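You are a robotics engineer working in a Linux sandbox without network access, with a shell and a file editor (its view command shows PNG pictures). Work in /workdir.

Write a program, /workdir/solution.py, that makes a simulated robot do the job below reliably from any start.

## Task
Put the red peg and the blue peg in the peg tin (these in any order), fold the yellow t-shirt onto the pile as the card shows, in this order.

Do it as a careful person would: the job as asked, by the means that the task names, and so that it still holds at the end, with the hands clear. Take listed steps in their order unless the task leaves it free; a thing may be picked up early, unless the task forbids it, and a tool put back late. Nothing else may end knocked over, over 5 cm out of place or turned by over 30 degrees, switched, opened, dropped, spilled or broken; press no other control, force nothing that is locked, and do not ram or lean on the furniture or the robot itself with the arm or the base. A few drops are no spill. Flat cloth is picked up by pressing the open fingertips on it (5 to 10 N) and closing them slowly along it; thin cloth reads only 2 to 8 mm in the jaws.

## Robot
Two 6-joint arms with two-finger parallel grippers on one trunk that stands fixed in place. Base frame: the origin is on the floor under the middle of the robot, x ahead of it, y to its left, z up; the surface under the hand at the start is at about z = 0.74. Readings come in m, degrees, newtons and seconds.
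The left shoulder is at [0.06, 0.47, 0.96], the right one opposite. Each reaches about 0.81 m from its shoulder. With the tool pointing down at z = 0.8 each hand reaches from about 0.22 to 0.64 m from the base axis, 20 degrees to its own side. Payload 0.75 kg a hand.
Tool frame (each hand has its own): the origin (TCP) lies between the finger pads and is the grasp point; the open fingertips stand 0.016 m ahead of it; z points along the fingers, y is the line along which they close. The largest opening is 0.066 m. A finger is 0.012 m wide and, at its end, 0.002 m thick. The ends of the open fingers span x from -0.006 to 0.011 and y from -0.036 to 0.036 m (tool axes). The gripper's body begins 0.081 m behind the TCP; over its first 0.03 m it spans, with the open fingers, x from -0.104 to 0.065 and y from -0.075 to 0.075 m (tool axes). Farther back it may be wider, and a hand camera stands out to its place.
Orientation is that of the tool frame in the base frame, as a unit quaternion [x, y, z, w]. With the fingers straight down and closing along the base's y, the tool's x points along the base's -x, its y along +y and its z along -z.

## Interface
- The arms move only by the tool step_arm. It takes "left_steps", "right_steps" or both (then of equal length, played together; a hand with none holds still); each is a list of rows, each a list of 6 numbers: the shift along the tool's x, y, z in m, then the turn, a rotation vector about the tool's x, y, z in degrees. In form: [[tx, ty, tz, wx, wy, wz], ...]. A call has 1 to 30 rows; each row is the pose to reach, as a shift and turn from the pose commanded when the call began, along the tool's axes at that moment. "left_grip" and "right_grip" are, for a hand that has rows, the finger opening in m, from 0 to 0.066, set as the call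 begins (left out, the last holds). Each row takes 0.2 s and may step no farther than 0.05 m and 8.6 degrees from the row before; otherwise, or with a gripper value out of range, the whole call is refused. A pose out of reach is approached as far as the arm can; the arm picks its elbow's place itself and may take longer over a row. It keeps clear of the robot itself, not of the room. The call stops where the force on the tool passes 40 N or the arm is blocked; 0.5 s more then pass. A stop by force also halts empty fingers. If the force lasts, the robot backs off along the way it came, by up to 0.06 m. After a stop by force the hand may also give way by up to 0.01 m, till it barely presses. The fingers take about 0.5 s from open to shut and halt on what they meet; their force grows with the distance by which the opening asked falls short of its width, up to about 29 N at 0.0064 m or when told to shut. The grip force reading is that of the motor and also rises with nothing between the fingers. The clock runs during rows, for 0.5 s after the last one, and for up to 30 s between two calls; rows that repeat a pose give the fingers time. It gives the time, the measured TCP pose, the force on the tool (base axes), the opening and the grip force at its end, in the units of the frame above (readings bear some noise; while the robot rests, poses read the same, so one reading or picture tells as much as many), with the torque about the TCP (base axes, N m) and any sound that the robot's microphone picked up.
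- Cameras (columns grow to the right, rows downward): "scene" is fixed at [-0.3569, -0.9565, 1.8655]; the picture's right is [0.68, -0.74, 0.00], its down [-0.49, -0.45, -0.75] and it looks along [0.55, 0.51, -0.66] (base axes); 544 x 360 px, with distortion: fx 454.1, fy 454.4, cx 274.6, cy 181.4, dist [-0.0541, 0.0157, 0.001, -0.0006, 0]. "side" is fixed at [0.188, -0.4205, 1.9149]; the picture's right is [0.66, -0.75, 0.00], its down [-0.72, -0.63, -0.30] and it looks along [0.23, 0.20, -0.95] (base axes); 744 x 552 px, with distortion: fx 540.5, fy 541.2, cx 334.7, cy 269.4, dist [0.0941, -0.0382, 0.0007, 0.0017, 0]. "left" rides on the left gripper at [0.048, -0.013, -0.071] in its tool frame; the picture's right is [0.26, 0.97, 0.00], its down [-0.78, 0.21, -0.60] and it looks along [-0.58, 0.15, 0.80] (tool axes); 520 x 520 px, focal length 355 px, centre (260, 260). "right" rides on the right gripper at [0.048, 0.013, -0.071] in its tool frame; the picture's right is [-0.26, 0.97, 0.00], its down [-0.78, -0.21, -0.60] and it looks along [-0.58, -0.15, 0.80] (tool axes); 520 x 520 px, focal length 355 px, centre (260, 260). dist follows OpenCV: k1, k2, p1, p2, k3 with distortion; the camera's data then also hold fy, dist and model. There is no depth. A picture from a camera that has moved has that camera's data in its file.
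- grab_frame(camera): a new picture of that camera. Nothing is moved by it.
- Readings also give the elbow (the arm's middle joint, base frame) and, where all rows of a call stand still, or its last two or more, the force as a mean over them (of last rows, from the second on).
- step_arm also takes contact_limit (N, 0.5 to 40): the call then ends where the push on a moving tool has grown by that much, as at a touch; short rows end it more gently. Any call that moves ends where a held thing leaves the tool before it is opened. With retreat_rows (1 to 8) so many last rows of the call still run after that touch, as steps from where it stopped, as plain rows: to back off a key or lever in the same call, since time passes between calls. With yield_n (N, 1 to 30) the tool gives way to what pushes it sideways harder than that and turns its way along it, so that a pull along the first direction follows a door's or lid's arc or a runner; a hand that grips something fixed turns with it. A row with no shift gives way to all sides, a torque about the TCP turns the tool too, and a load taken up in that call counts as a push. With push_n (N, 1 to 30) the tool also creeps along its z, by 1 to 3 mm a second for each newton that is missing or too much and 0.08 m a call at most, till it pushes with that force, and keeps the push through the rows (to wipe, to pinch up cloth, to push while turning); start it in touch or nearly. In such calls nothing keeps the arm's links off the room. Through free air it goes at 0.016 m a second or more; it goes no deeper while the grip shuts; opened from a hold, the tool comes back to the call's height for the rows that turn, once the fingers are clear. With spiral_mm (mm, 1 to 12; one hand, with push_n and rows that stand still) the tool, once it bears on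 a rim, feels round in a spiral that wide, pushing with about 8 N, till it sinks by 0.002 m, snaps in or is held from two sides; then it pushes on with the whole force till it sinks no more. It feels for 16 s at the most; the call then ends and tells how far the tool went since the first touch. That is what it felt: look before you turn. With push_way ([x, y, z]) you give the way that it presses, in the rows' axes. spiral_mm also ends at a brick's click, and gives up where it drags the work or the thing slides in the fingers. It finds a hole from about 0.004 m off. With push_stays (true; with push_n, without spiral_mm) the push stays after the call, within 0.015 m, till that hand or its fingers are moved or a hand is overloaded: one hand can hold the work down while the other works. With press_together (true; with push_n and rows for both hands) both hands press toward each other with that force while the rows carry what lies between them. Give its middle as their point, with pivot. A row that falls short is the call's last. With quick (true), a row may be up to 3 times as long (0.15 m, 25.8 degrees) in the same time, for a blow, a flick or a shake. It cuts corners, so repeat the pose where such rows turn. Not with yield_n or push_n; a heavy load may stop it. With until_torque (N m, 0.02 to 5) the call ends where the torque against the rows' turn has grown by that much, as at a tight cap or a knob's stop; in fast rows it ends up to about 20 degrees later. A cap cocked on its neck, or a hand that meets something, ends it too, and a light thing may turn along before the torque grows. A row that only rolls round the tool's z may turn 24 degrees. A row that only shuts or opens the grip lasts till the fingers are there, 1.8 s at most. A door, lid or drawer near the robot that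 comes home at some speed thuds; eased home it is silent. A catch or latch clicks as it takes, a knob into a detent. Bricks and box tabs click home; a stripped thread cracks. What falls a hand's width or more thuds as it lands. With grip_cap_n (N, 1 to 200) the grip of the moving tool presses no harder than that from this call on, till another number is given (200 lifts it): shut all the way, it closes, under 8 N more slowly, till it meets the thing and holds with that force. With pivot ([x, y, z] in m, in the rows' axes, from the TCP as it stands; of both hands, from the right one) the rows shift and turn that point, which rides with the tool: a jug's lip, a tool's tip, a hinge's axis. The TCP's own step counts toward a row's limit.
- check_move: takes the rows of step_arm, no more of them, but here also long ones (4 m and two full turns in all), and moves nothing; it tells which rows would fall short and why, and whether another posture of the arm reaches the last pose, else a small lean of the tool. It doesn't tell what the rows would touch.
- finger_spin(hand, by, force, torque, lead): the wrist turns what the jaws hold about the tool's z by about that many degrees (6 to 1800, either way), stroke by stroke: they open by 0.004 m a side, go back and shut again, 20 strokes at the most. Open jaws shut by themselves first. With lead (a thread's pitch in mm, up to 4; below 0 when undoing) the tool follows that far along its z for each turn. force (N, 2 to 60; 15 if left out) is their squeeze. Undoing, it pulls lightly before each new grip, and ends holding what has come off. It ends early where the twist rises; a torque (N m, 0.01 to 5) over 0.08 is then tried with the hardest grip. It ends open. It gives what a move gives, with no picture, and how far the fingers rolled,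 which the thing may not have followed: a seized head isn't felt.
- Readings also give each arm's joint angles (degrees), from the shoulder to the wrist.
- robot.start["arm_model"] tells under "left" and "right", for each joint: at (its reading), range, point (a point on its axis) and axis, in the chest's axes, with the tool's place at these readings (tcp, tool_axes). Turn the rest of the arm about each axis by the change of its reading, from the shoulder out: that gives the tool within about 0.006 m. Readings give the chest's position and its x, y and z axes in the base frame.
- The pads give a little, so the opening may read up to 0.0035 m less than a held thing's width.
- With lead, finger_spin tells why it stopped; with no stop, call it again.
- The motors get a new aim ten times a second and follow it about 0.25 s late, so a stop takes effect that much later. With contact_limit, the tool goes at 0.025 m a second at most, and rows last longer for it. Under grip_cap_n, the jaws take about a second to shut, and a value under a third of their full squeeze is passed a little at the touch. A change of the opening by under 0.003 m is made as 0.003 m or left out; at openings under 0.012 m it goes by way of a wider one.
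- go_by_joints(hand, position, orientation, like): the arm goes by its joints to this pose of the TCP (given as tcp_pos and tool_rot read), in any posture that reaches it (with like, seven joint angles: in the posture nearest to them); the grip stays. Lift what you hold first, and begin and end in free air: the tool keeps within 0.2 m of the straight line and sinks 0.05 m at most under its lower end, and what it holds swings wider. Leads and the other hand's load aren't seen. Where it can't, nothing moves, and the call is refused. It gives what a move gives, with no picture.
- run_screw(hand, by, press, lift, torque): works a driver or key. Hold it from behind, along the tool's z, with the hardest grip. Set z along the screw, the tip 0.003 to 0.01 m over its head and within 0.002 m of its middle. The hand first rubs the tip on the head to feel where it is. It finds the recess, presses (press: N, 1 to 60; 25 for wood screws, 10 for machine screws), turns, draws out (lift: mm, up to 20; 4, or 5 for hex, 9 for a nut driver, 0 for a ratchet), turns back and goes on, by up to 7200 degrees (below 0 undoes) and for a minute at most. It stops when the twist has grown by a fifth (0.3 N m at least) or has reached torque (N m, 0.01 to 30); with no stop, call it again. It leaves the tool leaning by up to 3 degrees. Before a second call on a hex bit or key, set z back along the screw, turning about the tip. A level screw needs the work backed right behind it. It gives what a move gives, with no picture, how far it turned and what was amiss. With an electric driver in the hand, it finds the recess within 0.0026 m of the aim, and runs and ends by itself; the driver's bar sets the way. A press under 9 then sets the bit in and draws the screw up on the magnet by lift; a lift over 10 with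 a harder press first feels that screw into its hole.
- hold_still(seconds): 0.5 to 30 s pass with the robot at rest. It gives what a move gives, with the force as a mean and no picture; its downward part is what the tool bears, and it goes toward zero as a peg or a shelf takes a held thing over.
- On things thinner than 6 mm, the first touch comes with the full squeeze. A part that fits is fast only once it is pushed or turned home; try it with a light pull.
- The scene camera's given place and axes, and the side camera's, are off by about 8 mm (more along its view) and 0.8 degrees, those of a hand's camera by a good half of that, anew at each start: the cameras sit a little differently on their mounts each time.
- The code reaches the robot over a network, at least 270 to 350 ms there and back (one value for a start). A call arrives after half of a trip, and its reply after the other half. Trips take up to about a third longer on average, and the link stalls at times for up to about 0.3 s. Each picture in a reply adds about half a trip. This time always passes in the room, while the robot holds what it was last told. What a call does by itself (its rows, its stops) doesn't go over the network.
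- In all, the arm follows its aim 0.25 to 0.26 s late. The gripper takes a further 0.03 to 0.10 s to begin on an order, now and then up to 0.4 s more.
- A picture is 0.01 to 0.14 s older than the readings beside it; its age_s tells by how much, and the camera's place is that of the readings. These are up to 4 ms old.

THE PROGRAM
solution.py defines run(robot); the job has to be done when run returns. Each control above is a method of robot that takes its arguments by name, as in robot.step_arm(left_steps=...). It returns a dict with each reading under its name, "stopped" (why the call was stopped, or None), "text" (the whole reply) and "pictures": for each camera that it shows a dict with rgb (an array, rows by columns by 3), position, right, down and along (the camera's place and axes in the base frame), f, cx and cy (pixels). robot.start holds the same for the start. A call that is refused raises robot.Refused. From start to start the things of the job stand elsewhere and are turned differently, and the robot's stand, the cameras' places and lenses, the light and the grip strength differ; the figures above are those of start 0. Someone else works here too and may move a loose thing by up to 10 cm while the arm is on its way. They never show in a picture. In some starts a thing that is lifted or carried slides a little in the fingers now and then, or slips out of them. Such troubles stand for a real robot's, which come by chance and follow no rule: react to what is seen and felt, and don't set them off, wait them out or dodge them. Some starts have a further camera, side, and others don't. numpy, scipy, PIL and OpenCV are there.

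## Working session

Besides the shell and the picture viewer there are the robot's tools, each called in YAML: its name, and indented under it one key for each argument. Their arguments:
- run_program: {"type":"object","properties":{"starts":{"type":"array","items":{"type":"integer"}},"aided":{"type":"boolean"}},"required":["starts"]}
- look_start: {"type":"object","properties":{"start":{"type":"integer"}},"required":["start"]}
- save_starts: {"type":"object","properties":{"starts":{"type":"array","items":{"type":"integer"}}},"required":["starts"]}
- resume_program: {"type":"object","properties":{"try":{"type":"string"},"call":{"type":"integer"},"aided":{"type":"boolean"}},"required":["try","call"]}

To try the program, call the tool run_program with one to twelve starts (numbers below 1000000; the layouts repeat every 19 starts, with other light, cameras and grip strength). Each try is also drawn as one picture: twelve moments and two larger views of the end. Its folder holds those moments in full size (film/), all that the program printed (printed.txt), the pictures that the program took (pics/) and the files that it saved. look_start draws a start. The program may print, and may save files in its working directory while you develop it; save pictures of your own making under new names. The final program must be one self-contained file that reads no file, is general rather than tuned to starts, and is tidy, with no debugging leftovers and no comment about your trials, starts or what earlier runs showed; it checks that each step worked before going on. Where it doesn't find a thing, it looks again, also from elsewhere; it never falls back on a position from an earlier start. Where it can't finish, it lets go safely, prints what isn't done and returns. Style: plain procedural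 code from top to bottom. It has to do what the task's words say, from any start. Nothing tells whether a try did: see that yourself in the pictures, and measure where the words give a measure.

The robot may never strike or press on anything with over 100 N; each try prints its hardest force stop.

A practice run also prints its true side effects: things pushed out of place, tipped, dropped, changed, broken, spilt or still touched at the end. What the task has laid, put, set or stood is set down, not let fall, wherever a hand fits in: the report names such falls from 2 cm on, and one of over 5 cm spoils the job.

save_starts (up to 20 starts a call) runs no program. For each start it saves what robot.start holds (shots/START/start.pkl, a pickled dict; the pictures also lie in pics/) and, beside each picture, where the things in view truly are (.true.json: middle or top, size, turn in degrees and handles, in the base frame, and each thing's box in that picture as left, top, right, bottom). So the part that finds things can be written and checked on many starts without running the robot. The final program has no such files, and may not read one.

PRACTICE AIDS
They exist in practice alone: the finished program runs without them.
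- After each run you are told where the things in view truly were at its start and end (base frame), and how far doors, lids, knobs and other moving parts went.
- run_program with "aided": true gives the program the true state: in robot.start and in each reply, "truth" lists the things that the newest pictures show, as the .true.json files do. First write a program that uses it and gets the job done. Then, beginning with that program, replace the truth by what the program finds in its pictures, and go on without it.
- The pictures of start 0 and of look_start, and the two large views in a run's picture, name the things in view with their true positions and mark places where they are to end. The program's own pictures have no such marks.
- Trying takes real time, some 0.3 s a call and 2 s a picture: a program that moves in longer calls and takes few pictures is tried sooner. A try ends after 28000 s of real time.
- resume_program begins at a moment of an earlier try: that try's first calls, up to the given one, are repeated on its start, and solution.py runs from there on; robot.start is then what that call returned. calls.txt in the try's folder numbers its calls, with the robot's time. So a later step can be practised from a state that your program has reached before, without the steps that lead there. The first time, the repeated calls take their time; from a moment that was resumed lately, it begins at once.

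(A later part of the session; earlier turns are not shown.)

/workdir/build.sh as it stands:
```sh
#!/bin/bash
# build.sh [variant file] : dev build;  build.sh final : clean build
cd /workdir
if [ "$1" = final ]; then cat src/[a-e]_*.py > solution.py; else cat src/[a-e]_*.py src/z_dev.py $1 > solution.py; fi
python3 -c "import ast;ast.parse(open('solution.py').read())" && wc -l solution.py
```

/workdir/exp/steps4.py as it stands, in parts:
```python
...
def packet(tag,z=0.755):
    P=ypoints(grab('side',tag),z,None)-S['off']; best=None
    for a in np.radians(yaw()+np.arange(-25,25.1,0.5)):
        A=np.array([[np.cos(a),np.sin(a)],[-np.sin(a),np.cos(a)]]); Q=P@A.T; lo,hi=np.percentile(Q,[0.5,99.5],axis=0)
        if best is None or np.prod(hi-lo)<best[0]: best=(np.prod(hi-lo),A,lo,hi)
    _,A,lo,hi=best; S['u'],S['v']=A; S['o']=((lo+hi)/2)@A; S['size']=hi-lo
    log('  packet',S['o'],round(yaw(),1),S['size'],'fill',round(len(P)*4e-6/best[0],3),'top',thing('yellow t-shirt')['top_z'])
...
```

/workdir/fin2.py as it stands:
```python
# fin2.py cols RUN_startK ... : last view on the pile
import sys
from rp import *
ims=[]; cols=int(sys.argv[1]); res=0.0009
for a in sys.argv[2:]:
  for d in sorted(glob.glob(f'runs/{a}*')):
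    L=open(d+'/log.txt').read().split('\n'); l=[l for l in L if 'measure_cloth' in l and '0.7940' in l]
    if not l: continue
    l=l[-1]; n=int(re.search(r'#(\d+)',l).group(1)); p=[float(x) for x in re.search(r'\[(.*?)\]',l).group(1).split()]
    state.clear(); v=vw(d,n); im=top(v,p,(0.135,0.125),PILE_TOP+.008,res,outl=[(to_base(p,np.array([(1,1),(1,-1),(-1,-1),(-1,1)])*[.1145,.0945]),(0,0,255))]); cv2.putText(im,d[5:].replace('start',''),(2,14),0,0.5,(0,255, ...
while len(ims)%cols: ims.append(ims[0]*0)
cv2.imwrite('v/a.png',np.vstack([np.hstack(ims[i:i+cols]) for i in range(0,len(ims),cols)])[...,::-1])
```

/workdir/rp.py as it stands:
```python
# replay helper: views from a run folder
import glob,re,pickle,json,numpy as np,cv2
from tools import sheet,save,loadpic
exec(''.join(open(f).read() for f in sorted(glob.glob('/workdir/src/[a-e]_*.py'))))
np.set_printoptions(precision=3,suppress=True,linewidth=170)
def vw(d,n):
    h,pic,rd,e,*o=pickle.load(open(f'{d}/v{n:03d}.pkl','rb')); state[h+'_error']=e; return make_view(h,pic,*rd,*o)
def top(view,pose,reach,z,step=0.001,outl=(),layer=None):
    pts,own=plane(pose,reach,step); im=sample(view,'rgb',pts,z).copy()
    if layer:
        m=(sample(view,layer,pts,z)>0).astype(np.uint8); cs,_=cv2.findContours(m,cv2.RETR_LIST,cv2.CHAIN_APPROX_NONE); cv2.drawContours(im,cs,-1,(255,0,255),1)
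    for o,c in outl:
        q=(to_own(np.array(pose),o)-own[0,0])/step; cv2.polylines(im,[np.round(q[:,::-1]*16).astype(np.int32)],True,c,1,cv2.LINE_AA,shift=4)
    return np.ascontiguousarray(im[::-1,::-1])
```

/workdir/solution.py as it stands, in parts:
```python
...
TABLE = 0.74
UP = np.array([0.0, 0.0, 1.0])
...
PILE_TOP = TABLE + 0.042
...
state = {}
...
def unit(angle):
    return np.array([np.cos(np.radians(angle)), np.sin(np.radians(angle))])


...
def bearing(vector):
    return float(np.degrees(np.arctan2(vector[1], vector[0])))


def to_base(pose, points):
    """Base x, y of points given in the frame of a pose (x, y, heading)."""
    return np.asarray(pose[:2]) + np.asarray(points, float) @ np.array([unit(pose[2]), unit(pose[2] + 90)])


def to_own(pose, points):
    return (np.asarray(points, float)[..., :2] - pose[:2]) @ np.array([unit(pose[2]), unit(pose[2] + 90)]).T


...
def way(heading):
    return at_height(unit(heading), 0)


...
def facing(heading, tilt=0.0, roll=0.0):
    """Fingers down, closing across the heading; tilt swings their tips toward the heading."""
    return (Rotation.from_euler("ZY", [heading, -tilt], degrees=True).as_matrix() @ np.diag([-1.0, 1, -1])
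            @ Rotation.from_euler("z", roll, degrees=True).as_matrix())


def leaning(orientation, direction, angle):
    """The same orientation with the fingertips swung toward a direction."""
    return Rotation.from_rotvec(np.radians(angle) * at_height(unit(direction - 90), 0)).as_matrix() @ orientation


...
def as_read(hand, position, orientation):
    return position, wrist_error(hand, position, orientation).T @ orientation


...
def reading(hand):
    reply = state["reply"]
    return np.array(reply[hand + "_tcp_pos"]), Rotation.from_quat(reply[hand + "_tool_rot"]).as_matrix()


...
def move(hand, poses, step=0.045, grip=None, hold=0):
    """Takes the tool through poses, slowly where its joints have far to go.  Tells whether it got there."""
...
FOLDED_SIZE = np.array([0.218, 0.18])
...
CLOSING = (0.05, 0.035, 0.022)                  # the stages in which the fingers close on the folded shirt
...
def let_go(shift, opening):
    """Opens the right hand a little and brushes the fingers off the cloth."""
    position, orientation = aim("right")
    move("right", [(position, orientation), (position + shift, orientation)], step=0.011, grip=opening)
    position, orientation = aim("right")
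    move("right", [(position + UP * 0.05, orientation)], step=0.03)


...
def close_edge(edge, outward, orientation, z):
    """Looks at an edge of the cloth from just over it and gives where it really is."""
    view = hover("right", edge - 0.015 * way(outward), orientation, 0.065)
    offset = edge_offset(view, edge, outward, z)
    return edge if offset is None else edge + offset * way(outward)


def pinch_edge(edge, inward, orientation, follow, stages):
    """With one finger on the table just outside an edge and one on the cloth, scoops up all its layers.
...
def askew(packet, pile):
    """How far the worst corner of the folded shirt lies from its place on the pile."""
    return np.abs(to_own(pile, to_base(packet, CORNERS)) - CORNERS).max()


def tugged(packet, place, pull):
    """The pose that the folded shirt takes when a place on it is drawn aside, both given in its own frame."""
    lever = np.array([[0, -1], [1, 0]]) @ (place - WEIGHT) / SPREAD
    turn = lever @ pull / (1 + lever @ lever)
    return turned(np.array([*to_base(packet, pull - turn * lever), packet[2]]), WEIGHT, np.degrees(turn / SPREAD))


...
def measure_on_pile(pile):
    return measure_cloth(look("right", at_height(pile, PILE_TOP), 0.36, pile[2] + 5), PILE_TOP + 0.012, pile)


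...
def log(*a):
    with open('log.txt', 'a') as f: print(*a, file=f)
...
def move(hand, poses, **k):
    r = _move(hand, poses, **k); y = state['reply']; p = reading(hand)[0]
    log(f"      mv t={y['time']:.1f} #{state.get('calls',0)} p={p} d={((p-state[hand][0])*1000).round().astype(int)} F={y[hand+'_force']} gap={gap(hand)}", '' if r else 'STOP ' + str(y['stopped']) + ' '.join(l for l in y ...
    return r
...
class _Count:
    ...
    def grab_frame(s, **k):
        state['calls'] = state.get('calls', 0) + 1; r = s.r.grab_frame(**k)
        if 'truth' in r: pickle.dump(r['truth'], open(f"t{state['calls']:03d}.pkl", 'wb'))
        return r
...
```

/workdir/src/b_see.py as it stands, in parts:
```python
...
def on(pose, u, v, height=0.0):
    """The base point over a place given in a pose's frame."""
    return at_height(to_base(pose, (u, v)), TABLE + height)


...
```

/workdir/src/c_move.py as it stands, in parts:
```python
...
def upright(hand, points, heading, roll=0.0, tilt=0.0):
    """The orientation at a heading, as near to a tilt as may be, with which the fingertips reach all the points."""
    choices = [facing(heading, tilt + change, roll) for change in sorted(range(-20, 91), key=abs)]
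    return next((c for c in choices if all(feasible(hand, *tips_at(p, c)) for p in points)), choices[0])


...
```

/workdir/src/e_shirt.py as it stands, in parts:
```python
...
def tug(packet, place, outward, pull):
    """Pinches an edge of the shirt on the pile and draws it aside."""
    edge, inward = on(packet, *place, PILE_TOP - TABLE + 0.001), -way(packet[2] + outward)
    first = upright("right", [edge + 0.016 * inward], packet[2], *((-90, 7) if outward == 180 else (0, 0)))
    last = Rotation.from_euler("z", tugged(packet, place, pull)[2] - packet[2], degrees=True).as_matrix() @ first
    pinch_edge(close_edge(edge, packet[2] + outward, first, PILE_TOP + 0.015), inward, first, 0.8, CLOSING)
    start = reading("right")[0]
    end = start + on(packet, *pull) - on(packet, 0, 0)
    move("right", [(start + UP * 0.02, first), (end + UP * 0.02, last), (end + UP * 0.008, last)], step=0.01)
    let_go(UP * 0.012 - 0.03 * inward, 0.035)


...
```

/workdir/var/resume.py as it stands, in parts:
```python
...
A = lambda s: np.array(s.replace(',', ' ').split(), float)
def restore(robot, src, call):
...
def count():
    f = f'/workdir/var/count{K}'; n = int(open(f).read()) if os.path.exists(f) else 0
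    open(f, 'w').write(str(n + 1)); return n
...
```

resume_program:
  try: "045_start1296"
  call: 234
  aided: true

```text
start 1296: the program ran to its end; ended at 398 s after 18 calls; force stops 0; side effects: none; picture: runs/050_start1296/film.png
truly, at the start (base frame, m): red peg middle [0.369, 0.033, 0.748], turned -163.0 degrees; wash tin top [0.418, 0.176, 0.744], turned -157.0 degrees; blue peg middle [0.268, 0.248, 0.748], turned 170.0 degrees; yellow t-shirt middle [0.481, -0.229, 0.742], its own corners (two of the hem, then the upper outer ends) [[0.259, -0.408, 0.742], [0.241, -0.075, 0.742], [0.583, 0.029, 0.743], [0.609, -0.476, 0.743]], the middle of its top edge [0.684, -0.219, 0.742], 100% lying open; peg tin middle [0.418, 0.176, 0.757], turned -157.0 degrees
truly, at the end (base frame, m): red peg middle [0.411, 0.19, 0.752], turned -155.0 degrees; wash tin top [0.419, 0.173, 0.744], turned -157.0 degrees; blue peg middle [0.427, 0.163, 0.752], turned -155.0 degrees; yellow t-shirt middle [0.441, -0.642, 0.795], its own corners (two of the hem, then the upper outer ends) [[0.536, -0.575, 0.79], [0.514, -0.658, 0.788], [0.5, -0.586, 0.791], [0.483, -0.701, 0.801]], the middle of its top edge [0.56, -0.656, 0.783], 27% lying open; folded blue t-shirt middle [0.449, -0.641, 0.771], turned -98.0 degrees; folded green t-shirt middle [0.459, -0.644, 0.75], turned -101.0 degrees; peg tin middle [0.419, 0.173, 0.757], turned -157.0 degrees
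```

resume_program:
  try: "045_start1294"
  call: 230
  aided: true

```text
start 1294: the program ran to its end; ended at 421 s after 19 calls; force stops 0; side effects: none; picture: runs/051_start1294/film.png
truly, at the start (base frame, m): red peg middle [0.291, 0.068, 0.748], turned -33.0 degrees; wash tin top [0.445, 0.12, 0.744], turned -90.0 degrees; blue peg middle [0.454, 0.281, 0.748], turned 5.0 degrees; yellow t-shirt middle [0.481, -0.23, 0.742], its own corners (two of the hem, then the upper outer ends) [[0.259, -0.408, 0.742], [0.241, -0.076, 0.742], [0.583, 0.028, 0.743], [0.609, -0.476, 0.743]], the middle of its top edge [0.684, -0.219, 0.742], 100% lying open; peg tin middle [0.445, 0.12, 0.757], turned -90.0 degrees
truly, at the end (base frame, m): red peg middle [0.423, 0.126, 0.752], turned -89.0 degrees; wash tin top [0.442, 0.121, 0.744], turned -90.0 degrees; blue peg middle [0.452, 0.117, 0.752], turned 91.0 degrees; yellow t-shirt middle [0.361, -0.627, 0.794], its own corners (two of the hem, then the upper outer ends) [[0.453, -0.588, 0.787], [0.444, -0.662, 0.786], [0.422, -0.583, 0.791], [0.401, -0.687, 0.798]], the middle of its top edge [0.48, -0.626, 0.783], 28% lying open; folded blue t-shirt middle [0.379, -0.637, 0.771], turned -93.0 degrees; folded green t-shirt middle [0.389, -0.637, 0.75], turned -96.0 degrees; peg tin middle [0.442, 0.121, 0.757], turned -90.0 degrees
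```

```bash
cd /workdir; for d in runs/049_* runs/05[01]_*; do echo $d; grep -E "TRUTH|FINAL|PLAN" $d/log.txt | cut -c1-170; done; python3 fin2.py 3 049 050 051
```

```text
runs/049_start1301
FINAL [10.  4.] -11.5 [224. 190.] 0.823 askew 30
TRUTH before c [0 4] z 0.794 top 0.818 corners [[-120, -55], [100, -105], [123, 70], [-84, 101]] neck [119 -30]
PLAN (array([-0.1118,  0.0569]), 180, array([-0.0206, -0.0245])) [-0. -1.] 0.2
FINAL [-10.   7.] 4.0 [222. 185.] 0.806 askew 17
TRUTH after c [-21  10] z 0.794 top 0.826 corners [[-111, 77], [-125, -68], [87, -73], [71, 108]] neck [94 15]
runs/050_start1296
FINAL [ 4. 13.] -8.0 [224. 177.] 0.836 askew 29
TRUTH before c [-9 13] z 0.795 top 0.82 corners [[-117, -59], [85, -87], [114, 87], [-90, 103]] neck [111   6]
PLAN (array([-0.0672, -0.0887]), -90, array([ 0.0079, -0.0216])) [1. 0.] -0.4
FINAL [3. 1.] -0.5 [222. 179.] 0.863 askew 4
TRUTH after c [-10  -1] z 0.795 top 0.826 corners [[-107, -80], [90, -92], [96, 94], [-107, 76]] neck [110   4]
runs/051_start1294
FINAL [7. 2.] -9.0 [222. 183.] 0.832 askew 22
TRUTH before c [-4  7] z 0.795 top 0.82 corners [[-114, -57], [109, -71], [124, 76], [-92, 95]] neck [115  -4]
PLAN (array([-0.1109,  0.0549]), 180, array([-0.0148, -0.0176])) [-1. -2.] -0.5
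FINAL [-8.  3.] 0.0 [225. 186.] 0.818 askew 8
TRUTH after c [-18   9] z 0.794 top 0.821 corners [[-126, -66], [77, -78], [94, 96], [-108, 88]] neck [100  16]
```

View /workdir/v/a.png

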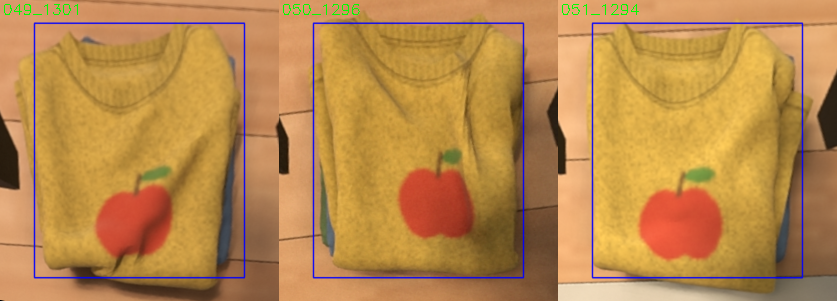

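```bash
cd /workdir && python3 - <<'E'
s=open('src/e_shirt.py').read()
s=s.replace('''    first = upright("right", [edge + 0.016 * inward], packet[2], *((-90, 7) if outward == 180 else (0, 0)))
''','''    roll, tilt, gained = (-90, 7, 0.008) if outward == 180 else (0, 0, 0)   # the pinch itself draws the near edge out
    first = upright("right", [edge + 0.016 * inward], packet[2], roll, tilt)
''')
s=s.replace("end = start + on(packet, *pull) - on(packet, 0, 0)\n","end = start + on(packet, *pull) - on(packet, 0, 0) + gained * inward\n")
open('src/e_shirt.py','w').write(s)
E
./build.sh
```

```text
1205 solution.py
```

run_program:
  starts: [1302,1303,1304,1305,1306,1307,1308,1310,1313,1315,1316,1320]

```text
start 1302: the program ran to its end; ended at 351 s after 225 calls; force stops 0; side effects: none; picture: runs/052_start1302/film.png
truly, at the start (base frame, m): red peg middle [0.363, 0.332, 0.748], turned -107.0 degrees; wash tin top [0.445, 0.17, 0.744], turned -90.0 degrees; blue peg middle [0.348, 0.129, 0.748], turned -96.0 degrees; yellow t-shirt middle [0.481, -0.18, 0.742], its own corners (two of the hem, then the upper outer ends) [[0.259, -0.358, 0.742], [0.241, -0.026, 0.742], [0.583, 0.078, 0.743], [0.609, -0.426, 0.743]], the middle of its top edge [0.684, -0.169, 0.742], 100% lying open; peg tin middle [0.445, 0.17, 0.757], turned -90.0 degrees
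truly, at the end (base frame, m): red peg middle [0.461, 0.171, 0.752], turned -93.0 degrees; wash tin top [0.441, 0.171, 0.744], turned -90.0 degrees; blue peg middle [0.429, 0.172, 0.752], turned -88.0 degrees; yellow t-shirt middle [0.471, -0.623, 0.796], its own corners (two of the hem, then the upper outer ends) [[0.54, -0.616, 0.79], [0.55, -0.606, 0.794], [0.523, -0.583, 0.792], [0.532, -0.649, 0.799]], the middle of its top edge [0.582, -0.576, 0.783], 27% lying open; folded blue t-shirt middle [0.481, -0.613, 0.771], turned -77.0 degrees; folded green t-shirt middle [0.491, -0.6, 0.75], turned -79.0 degrees; folding card middle [0.792, -0.504, 0.873], turned -92.0 degrees; peg tin middle [0.441, 0.171, 0.757], turned -90.0 degrees
Done.

start 1303: the program ran to its end; ended at 348 s after 218 calls; force stops 0; side effects: none; picture: runs/052_start1303/film.png
truly, at the start (base frame, m): red peg middle [0.3, 0.028, 0.748], turned 65.0 degrees; wash tin top [0.445, 0.07, 0.744], turned -90.0 degrees; blue peg middle [0.343, 0.161, 0.748], turned 141.0 degrees; yellow t-shirt middle [0.481, -0.28, 0.742], its own corners (two of the hem, then the upper outer ends) [[0.259, -0.458, 0.742], [0.241, -0.126, 0.742], [0.583, -0.022, 0.743], [0.609, -0.526, 0.743]], the middle of its top edge [0.684, -0.269, 0.742], 100% lying open; peg tin middle [0.445, 0.07, 0.757], turned -90.0 degrees
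truly, at the end (base frame, m): red peg middle [0.457, 0.07, 0.752], turned 93.0 degrees; wash tin top [0.44, 0.071, 0.744], turned -89.0 degrees; blue peg middle [0.425, 0.075, 0.752], turned 92.0 degrees; yellow t-shirt middle [0.411, -0.674, 0.794], its own corners (two of the hem, then the upper outer ends) [[0.5, -0.64, 0.787], [0.487, -0.703, 0.787], [0.484, -0.645, 0.791], [0.442, -0.747, 0.798]], the middle of its top edge [0.528, -0.701, 0.782], 28% lying open; folded blue t-shirt middle [0.414, -0.679, 0.771], turned -98.0 degrees; folded green t-shirt middle [0.424, -0.683, 0.75], turned -101.0 degrees; folding card middle [0.776, -0.61, 0.873], turned -88.0 degrees
Done.

start 1304: the program ran to its end; ended at 370 s after 223 calls; force stops 0; side effects: none; picture: runs/052_start1304/film.png
truly, at the start (base frame, m): red peg middle [0.431, 0.008, 0.748], turned 67.0 degrees; wash tin top [0.326, 0.114, 0.744], turned -177.0 degrees; blue peg middle [0.294, -0.12, 0.748], turned 157.0 degrees; yellow t-shirt middle [0.481, -0.33, 0.742], its own corners (two of the hem, then the upper outer ends) [[0.259, -0.508, 0.742], [0.241, -0.176, 0.742], [0.583, -0.072, 0.743], [0.609, -0.576, 0.743]], the middle of its top edge [0.684, -0.319, 0.742], 100% lying open; peg tin middle [0.326, 0.114, 0.757], turned -177.0 degrees
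truly, at the end (base frame, m): red peg middle [0.326, 0.13, 0.752], turned 3.0 degrees; wash tin top [0.326, 0.116, 0.744], turned -176.0 degrees; blue peg middle [0.326, 0.102, 0.752], turned -179.0 degrees; yellow t-shirt middle [0.353, -0.686, 0.795], its own corners (two of the hem, then the upper outer ends) [[0.433, -0.702, 0.79], [0.428, -0.693, 0.794], [0.409, -0.634, 0.789], [0.407, -0.731, 0.798]], the middle of its top edge [0.47, -0.664, 0.783], 28% lying open; folded blue t-shirt middle [0.366, -0.677, 0.771], turned -87.0 degrees; folded green t-shirt middle [0.377, -0.671, 0.75], turned -90.0 degrees; peg tin middle [0.326, 0.116, 0.757], turned -176.0 degrees
Done.

start 1305: the program ran to its end; ended at 353 s after 215 calls; force stops 1, the hardest at 42 N; side effects: none; picture: runs/052_start1305/film.png
truly, at the start (base frame, m): red peg middle [0.308, 0.075, 0.748], turned 177.0 degrees; wash tin top [0.445, 0.07, 0.744], turned -90.0 degrees; blue peg middle [0.368, -0.081, 0.748], turned -5.0 degrees; yellow t-shirt middle [0.481, -0.28, 0.742], its own corners (two of the hem, then the upper outer ends) [[0.259, -0.458, 0.742], [0.241, -0.126, 0.742], [0.583, -0.022, 0.743], [0.609, -0.526, 0.743]], the middle of its top edge [0.684, -0.269, 0.742], 100% lying open; peg tin middle [0.445, 0.07, 0.757], turned -90.0 degrees
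truly, at the end (base frame, m): red peg middle [0.453, 0.078, 0.752], turned 91.0 degrees; wash tin top [0.442, 0.07, 0.744], turned -90.0 degrees; blue peg middle [0.424, 0.071, 0.752], turned -92.0 degrees; yellow t-shirt middle [0.469, -0.706, 0.795], its own corners (two of the hem, then the upper outer ends) [[0.537, -0.675, 0.789], [0.534, -0.695, 0.791], [0.49, -0.626, 0.793], [0.534, -0.749, 0.798]], the middle of its top edge [0.588, -0.668, 0.783], 27% lying open; folded blue t-shirt middle [0.48, -0.703, 0.771], turned -70.0 degrees; folded green t-shirt middle [0.488, -0.694, 0.75], turned -73.0 degrees; folding card middle [0.828, -0.569, 0.873], turned -90.0 degrees
Done.

start 1306: the program ran to its end; ended at 357 s after 219 calls; force stops 0; side effects: none; picture: runs/052_start1306/film.png
truly, at the start (base frame, m): red peg middle [0.376, 0.231, 0.748], turned 10.0 degrees; wash tin top [0.445, 0.12, 0.744], turned -90.0 degrees; blue peg middle [0.341, 0.0, 0.748], turned -35.0 degrees; yellow t-shirt middle [0.481, -0.229, 0.742], its own corners (two of the hem, then the upper outer ends) [[0.259, -0.408, 0.742], [0.241, -0.075, 0.742], [0.583, 0.029, 0.743], [0.609, -0.476, 0.743]], the middle of its top edge [0.684, -0.219, 0.742], 100% lying open; peg tin middle [0.445, 0.12, 0.757], turned -90.0 degrees
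truly, at the end (base frame, m): red peg middle [0.426, 0.116, 0.752], turned 91.0 degrees; wash tin top [0.446, 0.12, 0.744], turned -90.0 degrees; blue peg middle [0.457, 0.122, 0.752], turned -89.0 degrees; yellow t-shirt middle [0.401, -0.659, 0.795], its own corners (two of the hem, then the upper outer ends) [[0.471, -0.668, 0.789], [0.469, -0.648, 0.794], [0.455, -0.615, 0.79], [0.461, -0.699, 0.799]], the middle of its top edge [0.522, -0.618, 0.782], 28% lying open; folded blue t-shirt middle [0.412, -0.657, 0.771], turned -80.0 degrees; folded green t-shirt middle [0.422, -0.645, 0.75], turned -82.0 degrees; peg tin middle [0.446, 0.12, 0.757], turned -90.0 degrees
Done.

start 1307: the program ran to its end; ended at 345 s after 218 calls; force stops 0; side effects: none; picture: runs/052_start1307/film.png
truly, at the start (base frame, m): red peg middle [0.292, 0.034, 0.748], turned 126.0 degrees; wash tin top [0.445, 0.17, 0.744], turned -90.0 degrees; blue peg middle [0.298, 0.289, 0.748], turned -153.0 degrees; yellow t-shirt middle [0.481, -0.18, 0.742], its own corners (two of the hem, then the upper outer ends) [[0.259, -0.358, 0.742], [0.241, -0.026, 0.742], [0.583, 0.078, 0.743], [0.609, -0.426, 0.743]], the middle of its top edge [0.684, -0.169, 0.742], 100% lying open; peg tin middle [0.445, 0.17, 0.757], turned -90.0 degrees
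truly, at the end (base frame, m): red peg middle [0.461, 0.172, 0.752], turned 89.0 degrees; wash tin top [0.445, 0.17, 0.744], turned -91.0 degrees; blue peg middle [0.43, 0.167, 0.752], turned -90.0 degrees; yellow t-shirt middle [0.488, -0.581, 0.797], its own corners (two of the hem, then the upper outer ends) [[0.553, -0.567, 0.79], [0.558, -0.554, 0.794], [0.536, -0.525, 0.796], [0.558, -0.612, 0.796]], the middle of its top edge [0.6, -0.54, 0.783], 26% lying open; folded blue t-shirt middle [0.498, -0.577, 0.771], turned -67.0 degrees; folded green t-shirt middle [0.506, -0.569, 0.75], turned -70.0 degrees; peg tin middle [0.445, 0.17, 0.757], turned -91.0 degrees
Done.

start 1308: the program ran to its end; ended at 362 s after 216 calls; force stops 0; side effects: none; picture: runs/052_start1308/film.png
truly, at the start (base frame, m): red peg middle [0.377, 0.029, 0.748], turned 54.0 degrees; wash tin top [0.346, 0.244, 0.744], turned -176.0 degrees; blue peg middle [0.294, 0.116, 0.748], turned 57.0 degrees; yellow t-shirt middle [0.481, -0.23, 0.742], its own corners (two of the hem, then the upper outer ends) [[0.259, -0.408, 0.742], [0.241, -0.076, 0.742], [0.583, 0.028, 0.743], [0.609, -0.476, 0.743]], the middle of its top edge [0.684, -0.219, 0.742], 100% lying open; peg tin middle [0.346, 0.244, 0.757], turned -176.0 degrees
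truly, at the end (base frame, m): red peg middle [0.341, 0.266, 0.752], turned 7.0 degrees; wash tin top [0.346, 0.244, 0.744], turned -176.0 degrees; blue peg middle [0.355, 0.235, 0.752], turned 7.0 degrees; yellow t-shirt middle [0.46, -0.649, 0.795], its own corners (two of the hem, then the upper outer ends) [[0.535, -0.649, 0.79], [0.529, -0.653, 0.793], [0.521, -0.594, 0.795], [0.519, -0.692, 0.796]], the middle of its top edge [0.585, -0.627, 0.783], 28% lying open; peg tin middle [0.346, 0.244, 0.757], turned -176.0 degrees; folded blue t-shirt middle [0.473, -0.632, 0.771], turned -93.0 degrees; folded green t-shirt middle [0.483, -0.632, 0.75], turned -96.0 degrees
Not done: the folded t-shirt does not lie square on the pile.

start 1310: the program ran to its end; ended at 340 s after 215 calls; force stops 1, the hardest at 42 N; side effects: none; picture: runs/052_start1310/film.png
truly, at the start (base frame, m): red peg middle [0.46, 0.207, 0.748], turned 180.0 degrees; wash tin top [0.545, 0.07, 0.744], turned -90.0 degrees; blue peg middle [0.437, 0.078, 0.748], turned 42.0 degrees; yellow t-shirt middle [0.581, -0.279, 0.742], its own corners (two of the hem, then the upper outer ends) [[0.359, -0.458, 0.742], [0.341, -0.125, 0.742], [0.683, -0.021, 0.743], [0.709, -0.525, 0.743]], the middle of its top edge [0.784, -0.269, 0.742], 100% lying open; peg tin middle [0.545, 0.07, 0.757], turned -90.0 degrees
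truly, at the end (base frame, m): red peg middle [0.552, 0.07, 0.752], turned -89.0 degrees; wash tin top [0.529, 0.074, 0.744], turned -89.0 degrees; blue peg middle [0.523, 0.071, 0.752], turned 89.0 degrees; yellow t-shirt middle [0.505, -0.665, 0.794], its own corners (two of the hem, then the upper outer ends) [[0.553, -0.563, 0.786], [0.576, -0.644, 0.789], [0.535, -0.596, 0.79], [0.577, -0.692, 0.798]], the middle of its top edge [0.613, -0.61, 0.781], 28% lying open; folded blue t-shirt middle [0.509, -0.669, 0.771], turned -61.0 degrees; folded green t-shirt middle [0.515, -0.665, 0.75], turned -64.0 degrees
Done.

start 1313: the program ran to its end; ended at 377 s after 219 calls; force stops 0; side effects: none; picture: runs/052_start1313/film.png
truly, at the start (base frame, m): red peg middle [0.291, 0.068, 0.748], turned -33.0 degrees; wash tin top [0.445, 0.12, 0.744], turned -90.0 degrees; blue peg middle [0.454, 0.281, 0.748], turned 5.0 degrees; yellow t-shirt middle [0.481, -0.23, 0.742], its own corners (two of the hem, then the upper outer ends) [[0.259, -0.408, 0.742], [0.241, -0.076, 0.742], [0.583, 0.028, 0.743], [0.609, -0.476, 0.743]], the middle of its top edge [0.684, -0.219, 0.742], 100% lying open; peg tin middle [0.445, 0.12, 0.757], turned -90.0 degrees
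truly, at the end (base frame, m): red peg middle [0.424, 0.127, 0.752], turned -90.0 degrees; wash tin top [0.446, 0.121, 0.744], turned -89.0 degrees; blue peg middle [0.456, 0.121, 0.752], turned 91.0 degrees; yellow t-shirt middle [0.372, -0.627, 0.794], its own corners (two of the hem, then the upper outer ends) [[0.458, -0.572, 0.788], [0.439, -0.647, 0.789], [0.437, -0.581, 0.792], [0.418, -0.686, 0.796]], the middle of its top edge [0.492, -0.632, 0.783], 28% lying open; folded blue t-shirt middle [0.379, -0.637, 0.771], turned -93.0 degrees; folded green t-shirt middle [0.389, -0.637, 0.75], turned -96.0 degrees
Done.

start 1315: the program ran to its end; ended at 345 s after 216 calls; force stops 0; side effects: none; picture: runs/052_start1315/film.png
truly, at the start (base frame, m): red peg middle [0.369, 0.033, 0.748], turned -163.0 degrees; wash tin top [0.418, 0.176, 0.744], turned -157.0 degrees; blue peg middle [0.268, 0.247, 0.748], turned 170.0 degrees; yellow t-shirt middle [0.481, -0.23, 0.742], its own corners (two of the hem, then the upper outer ends) [[0.259, -0.408, 0.742], [0.241, -0.076, 0.742], [0.583, 0.028, 0.743], [0.609, -0.476, 0.743]], the middle of its top edge [0.684, -0.219, 0.742], 100% lying open; peg tin middle [0.418, 0.176, 0.757], turned -157.0 degrees
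truly, at the end (base frame, m): red peg middle [0.409, 0.191, 0.752], turned -156.0 degrees; wash tin top [0.418, 0.176, 0.744], turned -157.0 degrees; blue peg middle [0.424, 0.165, 0.752], turned -156.0 degrees; yellow t-shirt middle [0.443, -0.632, 0.796], its own corners (two of the hem, then the upper outer ends) [[0.503, -0.674, 0.795], [0.519, -0.668, 0.793], [0.511, -0.604, 0.791], [0.479, -0.7, 0.801]], the middle of its top edge [0.56, -0.652, 0.783], 27% lying open; folded blue t-shirt middle [0.448, -0.641, 0.771], turned -98.0 degrees; folded green t-shirt middle [0.458, -0.644, 0.75], turned -101.0 degrees; peg tin middle [0.418, 0.176, 0.757], turned -157.0 degrees
Done.

start 1316: the program ran to its end; ended at 388 s after 230 calls; force stops 1, the hardest at 44 N; side effects: none; picture: runs/052_start1316/film.png
truly, at the start (base frame, m): red peg middle [0.276, 0.146, 0.748], turned -151.0 degrees; wash tin top [0.395, 0.02, 0.744], turned -90.0 degrees; blue peg middle [0.255, -0.077, 0.748], turned 26.0 degrees; yellow t-shirt middle [0.431, -0.33, 0.742], its own corners (two of the hem, then the upper outer ends) [[0.209, -0.508, 0.742], [0.191, -0.176, 0.742], [0.533, -0.072, 0.743], [0.559, -0.576, 0.743]], the middle of its top edge [0.634, -0.319, 0.742], 100% lying open; peg tin middle [0.395, 0.02, 0.757], turned -90.0 degrees
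truly, at the end (base frame, m): red peg middle [0.41, 0.018, 0.752], turned -93.0 degrees; wash tin top [0.39, 0.023, 0.744], turned -90.0 degrees; blue peg middle [0.375, 0.022, 0.752], turned 90.0 degrees; yellow t-shirt middle [0.369, -0.735, 0.797], its own corners (two of the hem, then the upper outer ends) [[0.428, -0.668, 0.783], [0.447, -0.737, 0.784], [0.408, -0.675, 0.799], [0.425, -0.778, 0.803]], the middle of its top edge [0.472, -0.691, 0.783], 27% lying open; folded blue t-shirt middle [0.367, -0.737, 0.771], turned -72.0 degrees; folded green t-shirt middle [0.376, -0.726, 0.75], turned -75.0 degrees
Done.

start 1320: the program ran to its end; ended at 331 s after 205 calls; force stops 0; side effects: none; picture: runs/052_start1320/film.png
truly, at the start (base frame, m): red peg middle [0.388, 0.013, 0.748], turned 99.0 degrees; wash tin top [0.495, 0.02, 0.744], turned -90.0 degrees; blue peg middle [0.402, 0.18, 0.748], turned -90.0 degrees; yellow t-shirt middle [0.531, -0.33, 0.742], its own corners (two of the hem, then the upper outer ends) [[0.309, -0.508, 0.742], [0.291, -0.176, 0.742], [0.633, -0.072, 0.743], [0.659, -0.576, 0.743]], the middle of its top edge [0.734, -0.319, 0.742], 100% lying open; peg tin middle [0.495, 0.02, 0.757], turned -90.0 degrees
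truly, at the end (base frame, m): red peg middle [0.477, 0.024, 0.752], turned 90.0 degrees; wash tin top [0.492, 0.021, 0.744], turned -89.0 degrees; blue peg middle [0.509, 0.027, 0.752], turned -90.0 degrees; yellow t-shirt middle [0.512, -0.74, 0.795], its own corners (two of the hem, then the upper outer ends) [[0.597, -0.676, 0.789], [0.584, -0.764, 0.79], [0.552, -0.681, 0.79], [0.568, -0.791, 0.797]], the middle of its top edge [0.634, -0.735, 0.783], 28% lying open; folded blue t-shirt middle [0.523, -0.752, 0.771], turned -87.0 degrees; folded green t-shirt middle [0.535, -0.746, 0.75], turned -90.0 degrees
Done.
```

```bash
cd /workdir && for d in runs/052_*; do echo $d; grep -E "FINAL|plan_tug|STOP" $d/log.txt | grep -v "left the tool" | cut -c1-200; done; python3 fin2.py 4 052
```

```text
runs/052_start1302
FINAL [-1. -7.] 5.5 [224. 181.] 0.82 askew 18
runs/052_start1303
FINAL [4. 3.] -8.0 [225. 184.] 0.855 askew 19
runs/052_start1304
FINAL [-2. -5.] 3.5 [221. 176.] 0.928 askew 12
runs/052_start1305
      mv t=223.1 #141 p=[ 0.3016 -0.2789  0.7599] d=[0 0 0] F=[5.5, 0.9, 2.9] gap=0.0226 STOP stopped in row 1 (right hand): the force on the tool passed its limit at 42 N (the readings are from after
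FINAL [3. 0.] -2.5 [230. 177.] 0.855 askew 7
runs/052_start1306
FINAL [1. 4.] 0.5 [228. 180.] 0.835 askew 5
runs/052_start1307
FINAL [ 1. -0.] -1.0 [221. 174.] 0.945 askew 3
runs/052_start1308
      mv t=99.6 #63 p=[0.3617 0.2788 0.8897] d=[0 0 0] F=[7.4, -4.5, -2.4] gap=0.0658 STOP Noneleft hand out of reach, approached as far as the arm can: row 5 (row 5: joint 6 at its end (1 is at the s
      mv t=100.8 #64 p=[0.3608 0.2806 0.8898] d=[0 0 0] F=[5.9, -4.7, -3.9] gap=0.0658 STOP Noneleft hand out of reach, approached as far as the arm can: row 1 (row 1: joint 6 at its end (1 is at the 
FINAL [ -0. -13.] 8.0 [231. 177.] 0.935 askew 29
361.3 #216 plan_tug([ 0.472 -0.646  5.423],[0.231 0.177],[ 0.473 -0.634 -2.577]) -> None
runs/052_start1310
      mv t=64.5 #43 p=[0.5402 0.0462 0.8154] d=[0 0 0] F=[8.8, -7.0, -4.8] gap=0.0661 STOP Noneleft hand out of reach, approached as far as the arm can: row 6 (row 6: joint 2 at its end (1 is at the s
      mv t=65.7 #44 p=[0.5449 0.0407 0.8432] d=[0 0 0] F=[-2.8, 3.1, 1.8] gap=0.0661 STOP Noneleft hand out of reach, approached as far as the arm can: row 2 (row 2: joint 2 at its end (1 is at the sh
      mv t=217.6 #141 p=[ 0.3745 -0.2637  0.7593] d=[0 0 0] F=[0.4, -1.2, 1.8] gap=0.023 STOP stopped in row 1 (right hand): the force on the tool passed its limit at 42 N (the readings are from after
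FINAL [11.  6.] -2.5 [234. 186.] 0.831 askew 15
runs/052_start1313
FINAL [ 2. 10.] -2.0 [225. 181.] 0.86 askew 13
runs/052_start1315
FINAL [4. 8.] -4.5 [222. 176.] 0.822 askew 17
runs/052_start1316
      mv t=253.5 #155 p=[ 0.2748 -0.3305  0.7597] d=[0 0 0] F=[-1.3, -0.3, 4.6] gap=0.0378 STOP stopped in row 1 (right hand): the force on the tool passed its limit at 44 N (the readings are from aft
FINAL [7. 3.] -2.5 [208. 185.] 0.94 askew 11
runs/052_start1320
FINAL [1. 7.] -2.0 [224. 188.] 0.835 askew 11
```

View /workdir/v/a.png

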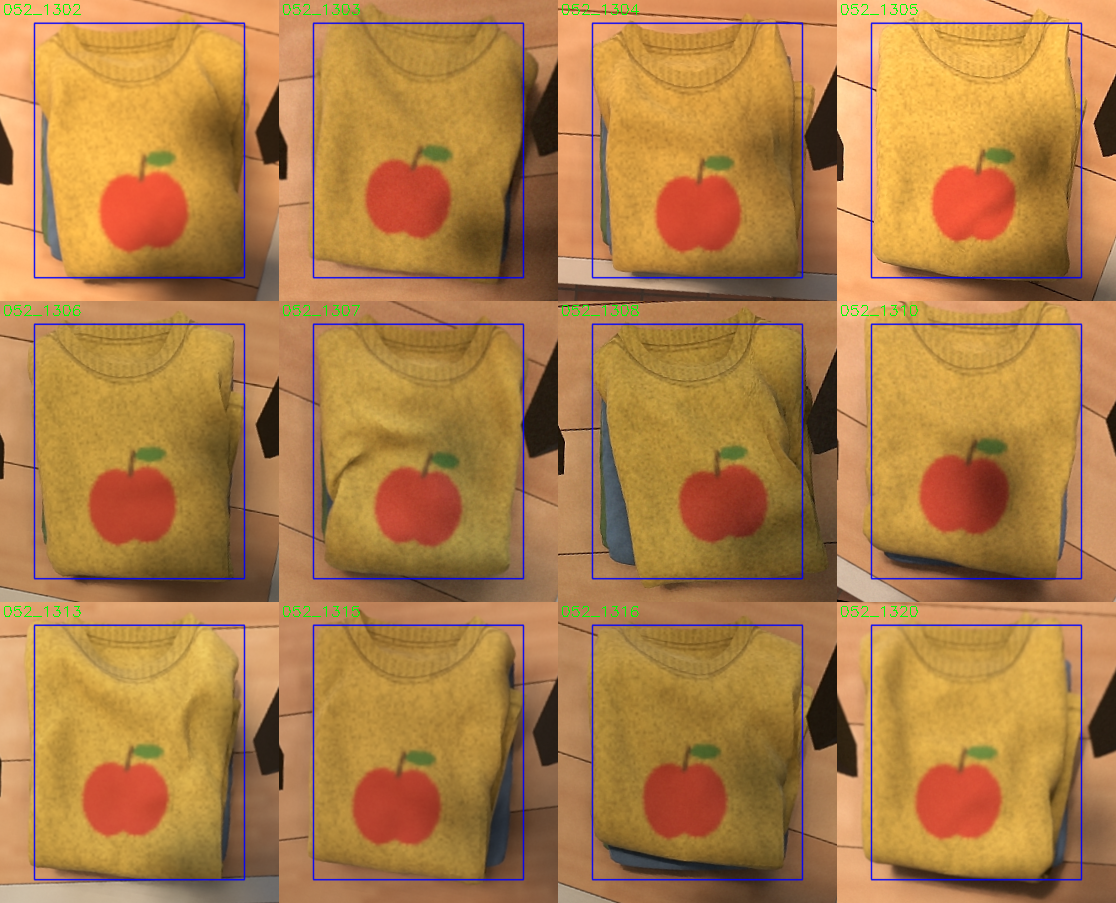

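```bash
cd /workdir && cp solution.py var/good52.py && rm -f var/count* && tail -n 2 runs/052_start1308/calls.txt && cat > var/fix4.py <<'E'
def truth(tag):
    r = state['robot'].r.grab_frame(camera='right'); T = {t['name']: t for t in r.get('truth', [])}
    y = T.get('yellow t-shirt'); tp = np.array(TP[K])
    log('TRUTH', tag, 'c', (to_own(tp, y['centre']) * 1000).round().astype(int), 'z', y['centre'][2], 'top', y['top_z'], 'corners', (to_own(tp, y['corners']) * 1000).round().astype(int).tolist(), 'own', (to_own(tp, y['own_corners']) * 1000).round().astype(int).tolist())
def plan_tug(packet, size, pile, sides, room):
    least, plan = askew(packet, pile) - 0.006, None
    for outward, along in product(sides, np.linspace(-0.3, 0.3, 7)):
        place = (unit(outward) / 2 + along * unit(outward + 90)) * size
        if (FOLDED_SIZE / 2 * unit(outward) - to_own(pile, to_base(packet, place))) @ unit(outward) < room:
            continue
        for angle, length in product(range(-60, 61, 10), np.arange(0.008, 0.04, 0.003)):
            pull = length * unit(outward + angle)
            cost = askew(tugged(packet, place - 0.025 * unit(outward), pull), pile) + 0.03 * length
            if cost < least:
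                least, plan = cost, (place, outward, pull)
    return plan
def tug(packet, place, outward, pull, lean, follow, gained):
    edge, inward = on(packet, *place, PILE_TOP - TABLE + 0.001), -way(packet[2] + outward)
    first = leaning(upright("right", [edge + 0.016 * inward], packet[2], -90 * (outward == 180)), bearing(inward), lean)
    last = Rotation.from_euler("z", tugged(packet, place, pull)[2] - packet[2], degrees=True).as_matrix() @ first
    pinch_edge(close_edge(edge, packet[2] + outward, first, PILE_TOP + 0.015), inward, first, follow, CLOSING)
    start = reading("right")[0]
    end = start + on(packet, *pull) - on(packet, 0, 0) + gained * inward
    move("right", [(start + UP * 0.02, first), (end + UP * 0.02, last), (end + UP * 0.008, last)], step=0.01)
    let_go(UP * 0.012 - 0.03 * inward, 0.035)
def run(robot):
    L = restore(robot, *AT[K]); n = count()
    pile = A(re.findall(r'find_pile\(view\) -> \[(.*?)\]', L)[-1])
    p, r = state['right']
    state['right'] = p, min((as_read('right', p, facing(pile[2] + 5, t))[1] for t in range(-20, 50, 3)), key=lambda c: np.abs(c - r).sum())
    found = measure_on_pile(pile); truth('before')
    sides, room, how = VARS[K][n]
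    plan = plan_tug(*found[:2], pile, sides, room)
    a = tugged(found[0], plan[0] - 0.025 * unit(plan[1]), plan[2]); log('PLAN', how, plan, (to_own(pile, a) * 1000).round(), round(a[2] - pile[2], 1))
    tug(found[0], *plan, *how)
    found = measure_on_pile(pile); truth('after')
VARS = {1308: [((90,), 0.008, (7, 0.8, 0.0)), ((90,), 0.008, (16, 0.8, 0.0))], 1241: [((90,), 0.008, (7, 0.8, 0.0)), ((90,), 0.008, (16, 0.8, 0.0))]}
AT = {1308: ('052', 216), 1241: ('041', 184)}
TP = {1308: (0.473, -0.632, -3), 1241: (0.545, -0.689, 5)}
E
./build.sh "var/resume.py var/fix4.py"
```

```text
215 361.3 s step_arm
216 361.7 s grab_frame
1269 solution.py
```

resume_program:
  try: "052_start1308"
  call: 216
  aided: true

```text
start 1308: the program ran to its end; ended at 389 s after 19 calls; force stops 0; side effects: none; picture: runs/053_start1308/film.png
truly, at the start (base frame, m): red peg middle [0.377, 0.029, 0.748], turned 54.0 degrees; wash tin top [0.346, 0.244, 0.744], turned -176.0 degrees; blue peg middle [0.294, 0.116, 0.748], turned 57.0 degrees; yellow t-shirt middle [0.481, -0.23, 0.742], its own corners (two of the hem, then the upper outer ends) [[0.259, -0.408, 0.742], [0.241, -0.076, 0.742], [0.583, 0.028, 0.743], [0.609, -0.476, 0.743]], the middle of its top edge [0.684, -0.219, 0.742], 100% lying open; peg tin middle [0.346, 0.244, 0.757], turned -176.0 degrees
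truly, at the end (base frame, m): red peg middle [0.341, 0.266, 0.752], turned 7.0 degrees; wash tin top [0.346, 0.244, 0.744], turned -176.0 degrees; blue peg middle [0.355, 0.235, 0.752], turned 7.0 degrees; yellow t-shirt middle [0.461, -0.636, 0.795], its own corners (two of the hem, then the upper outer ends) [[0.535, -0.647, 0.79], [0.528, -0.65, 0.793], [0.526, -0.589, 0.794], [0.513, -0.687, 0.796]], the middle of its top edge [0.584, -0.627, 0.783], 28% lying open; peg tin middle [0.346, 0.244, 0.757], turned -176.0 degrees; folded blue t-shirt middle [0.473, -0.632, 0.771], turned -93.0 degrees; folded green t-shirt middle [0.483, -0.632, 0.75], turned -96.0 degrees
```

resume_program:
  try: "052_start1308"
  call: 216
  aided: true

```text
start 1308: the program ran to its end; ended at 391 s after 22 calls; force stops 0; side effects: none; picture: runs/054_start1308/film.png
truly, at the start (base frame, m): red peg middle [0.377, 0.029, 0.748], turned 54.0 degrees; wash tin top [0.346, 0.244, 0.744], turned -176.0 degrees; blue peg middle [0.294, 0.116, 0.748], turned 57.0 degrees; yellow t-shirt middle [0.481, -0.23, 0.742], its own corners (two of the hem, then the upper outer ends) [[0.259, -0.408, 0.742], [0.241, -0.076, 0.742], [0.583, 0.028, 0.743], [0.609, -0.476, 0.743]], the middle of its top edge [0.684, -0.219, 0.742], 100% lying open; peg tin middle [0.346, 0.244, 0.757], turned -176.0 degrees
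truly, at the end (base frame, m): red peg middle [0.341, 0.266, 0.752], turned 7.0 degrees; wash tin top [0.346, 0.244, 0.744], turned -176.0 degrees; blue peg middle [0.355, 0.235, 0.752], turned 7.0 degrees; yellow t-shirt middle [0.46, -0.636, 0.795], its own corners (two of the hem, then the upper outer ends) [[0.535, -0.647, 0.79], [0.528, -0.65, 0.793], [0.525, -0.589, 0.795], [0.513, -0.687, 0.796]], the middle of its top edge [0.584, -0.627, 0.783], 28% lying open; peg tin middle [0.346, 0.244, 0.757], turned -176.0 degrees; folded blue t-shirt middle [0.475, -0.634, 0.771], turned -93.0 degrees; folded green t-shirt middle [0.484, -0.633, 0.75], turned -96.0 degrees
```

resume_program:
  try: "041_start1241"
  call: 184
  aided: true

```text
start 1241: the program ran to its end; ended at 318 s after 18 calls; force stops 0; side effects: none; picture: runs/055_start1241/film.png
truly, at the start (base frame, m): red peg middle [0.369, 0.117, 0.748], turned -80.0 degrees; wash tin top [0.455, 0.08, 0.744], turned 83.0 degrees; blue peg middle [0.317, 0.175, 0.748], turned -79.0 degrees; yellow t-shirt middle [0.531, -0.28, 0.742], its own corners (two of the hem, then the upper outer ends) [[0.309, -0.458, 0.742], [0.291, -0.126, 0.742], [0.633, -0.022, 0.743], [0.659, -0.526, 0.743]], the middle of its top edge [0.734, -0.269, 0.742], 100% lying open; peg tin middle [0.455, 0.08, 0.757], turned 83.0 degrees
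truly, at the end (base frame, m): red peg middle [0.43, 0.086, 0.752], turned -94.0 degrees; wash tin top [0.452, 0.081, 0.744], turned 83.0 degrees; blue peg middle [0.462, 0.083, 0.752], turned -97.0 degrees; yellow t-shirt middle [0.53, -0.695, 0.797], its own corners (two of the hem, then the upper outer ends) [[0.606, -0.684, 0.789], [0.609, -0.696, 0.795], [0.578, -0.64, 0.79], [0.585, -0.742, 0.797]], the middle of its top edge [0.647, -0.677, 0.783], 27% lying open; folded blue t-shirt middle [0.545, -0.689, 0.771], turned -85.0 degrees; folded green t-shirt middle [0.557, -0.682, 0.75], turned -88.0 degrees
```

resume_program:
  try: "041_start1241"
  call: 184
  aided: true

```text
start 1241: the program ran to its end; ended at 319 s after 19 calls; force stops 0; side effects: none; picture: runs/056_start1241/film.png
truly, at the start (base frame, m): red peg middle [0.369, 0.117, 0.748], turned -80.0 degrees; wash tin top [0.455, 0.08, 0.744], turned 83.0 degrees; blue peg middle [0.317, 0.175, 0.748], turned -79.0 degrees; yellow t-shirt middle [0.531, -0.28, 0.742], its own corners (two of the hem, then the upper outer ends) [[0.309, -0.458, 0.742], [0.291, -0.126, 0.742], [0.633, -0.022, 0.743], [0.659, -0.526, 0.743]], the middle of its top edge [0.734, -0.269, 0.742], 100% lying open; peg tin middle [0.455, 0.08, 0.757], turned 83.0 degrees
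truly, at the end (base frame, m): red peg middle [0.43, 0.086, 0.752], turned -94.0 degrees; wash tin top [0.452, 0.081, 0.744], turned 83.0 degrees; blue peg middle [0.462, 0.083, 0.752], turned -97.0 degrees; yellow t-shirt middle [0.529, -0.695, 0.796], its own corners (two of the hem, then the upper outer ends) [[0.606, -0.684, 0.789], [0.609, -0.696, 0.796], [0.577, -0.639, 0.79], [0.585, -0.741, 0.798]], the middle of its top edge [0.646, -0.677, 0.783], 26% lying open; folded blue t-shirt middle [0.546, -0.69, 0.771], turned -85.0 degrees; folded green t-shirt middle [0.557, -0.682, 0.75], turned -88.0 degrees
```

```bash
cd /workdir; for d in runs/05[3-6]_*; do echo $d; grep -E "TRUTH|FINAL|PLAN" $d/log.txt | cut -c1-200; grep -B1 pinch_edge $d/log.txt | head -1; done; python3 fin2.py 4 053 054 055 056
```

```text
runs/053_start1308
FINAL [ -1. -13.] 8.0 [232. 177.] 0.841 askew 29
TRUTH before c [-12 -18] z 0.795 top 0.82 corners [[-124, 47], [-101, -106], [106, -91], [86, 98]] own [[63, -14], [57, -18], [46, 40], [49, -58]]
PLAN (7, 0.8, 0.0) (array([-0.0464,  0.0884]), 90, array([0.0115, 0.0199])) [-0.  2.] 0.5
FINAL [-1. -1.] -0.5 [226. 182.] 0.922 askew 2
TRUTH after c [-12  -5] z 0.795 top 0.827 corners [[-105, 77], [-111, -77], [97, -89], [93, 99]] own [[63, -12], [56, -15], [51, 46], [43, -53]]
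      mv t=379.5 #12 p=[ 0.4264 -0.6087  0.8028] d=[ 6  2 10] F=[-3.8, 2.7, 16.4] gap=0.0086  
runs/054_start1308
FINAL [ -1. -12.] 7.5 [231. 177.] 0.839 askew 27
TRUTH before c [-12 -18] z 0.795 top 0.82 corners [[-124, 47], [-101, -106], [106, -91], [86, 98]] own [[63, -14], [57, -18], [46, 40], [49, -58]]
PLAN (16, 0.8, 0.0) (array([-0.0463,  0.0887]), 90, array([0.0115, 0.0199])) [1. 2.] 0.0
FINAL [-2. -1.] -1.0 [227. 182.] 0.932 askew 4
TRUTH after c [-13  -5] z 0.795 top 0.824 corners [[-112, 75], [-114, -78], [97, -90], [94, 99]] own [[63, -12], [56, -15], [50, 46], [43, -53]]
      mv t=381.9 #15 p=[ 0.4251 -0.6048  0.801 ] d=[4 2 8] F=[-4.4, 2.2, 18.2] gap=0.0078  
runs/055_start1241
FINAL [ -4. -13.] 7.0 [218. 173.] 0.832 askew 27
TRUTH before c [-15 -18] z 0.797 top 0.844 corners [[-124, 46], [-95, -95], [97, -96], [73, 96]] own [[60, 1], [64, -12], [29, 43], [44, -61]]
PLAN (7, 0.8, 0.0) (array([-0.0437,  0.0865]), 90, array([0.0129, 0.0153])) [-0. -2.] -0.0
FINAL [-4. -1.] -1.5 [214. 178.] 0.927 askew 7
TRUTH after c [-15  -5] z 0.797 top 0.842 corners [[-109, 75], [-107, -70], [87, -95], [90, 93]] own [[61, 0], [63, -13], [37, 46], [35, -56]]
      mv t=308.8 #11 p=[ 0.4896 -0.6742  0.8029] d=[4 7 7] F=[-8.5, 6.0, 14.1] gap=0.0055  
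runs/056_start1241
FINAL [ -4. -13.] 7.0 [218. 173.] 0.831 askew 26
TRUTH before c [-15 -18] z 0.797 top 0.844 corners [[-124, 46], [-95, -95], [97, -96], [73, 96]] own [[60, 1], [64, -12], [29, 43], [44, -61]]
PLAN (16, 0.8, 0.0) (array([-0.0437,  0.0865]), 90, array([0.0129, 0.0153])) [ 0. -2.] -0.0
FINAL [-5. -1.] -1.0 [214. 177.] 0.927 askew 7
TRUTH after c [-16  -5] z 0.796 top 0.84 corners [[-110, 74], [-109, -72], [87, -95], [88, 93]] own [[61, 0], [63, -13], [36, 47], [35, -55]]
      mv t=309.8 #12 p=[ 0.4899 -0.6715  0.8009] d=[ 5  5 10] F=[-4.2, 4.2, 17.9] gap=0.0072  
```

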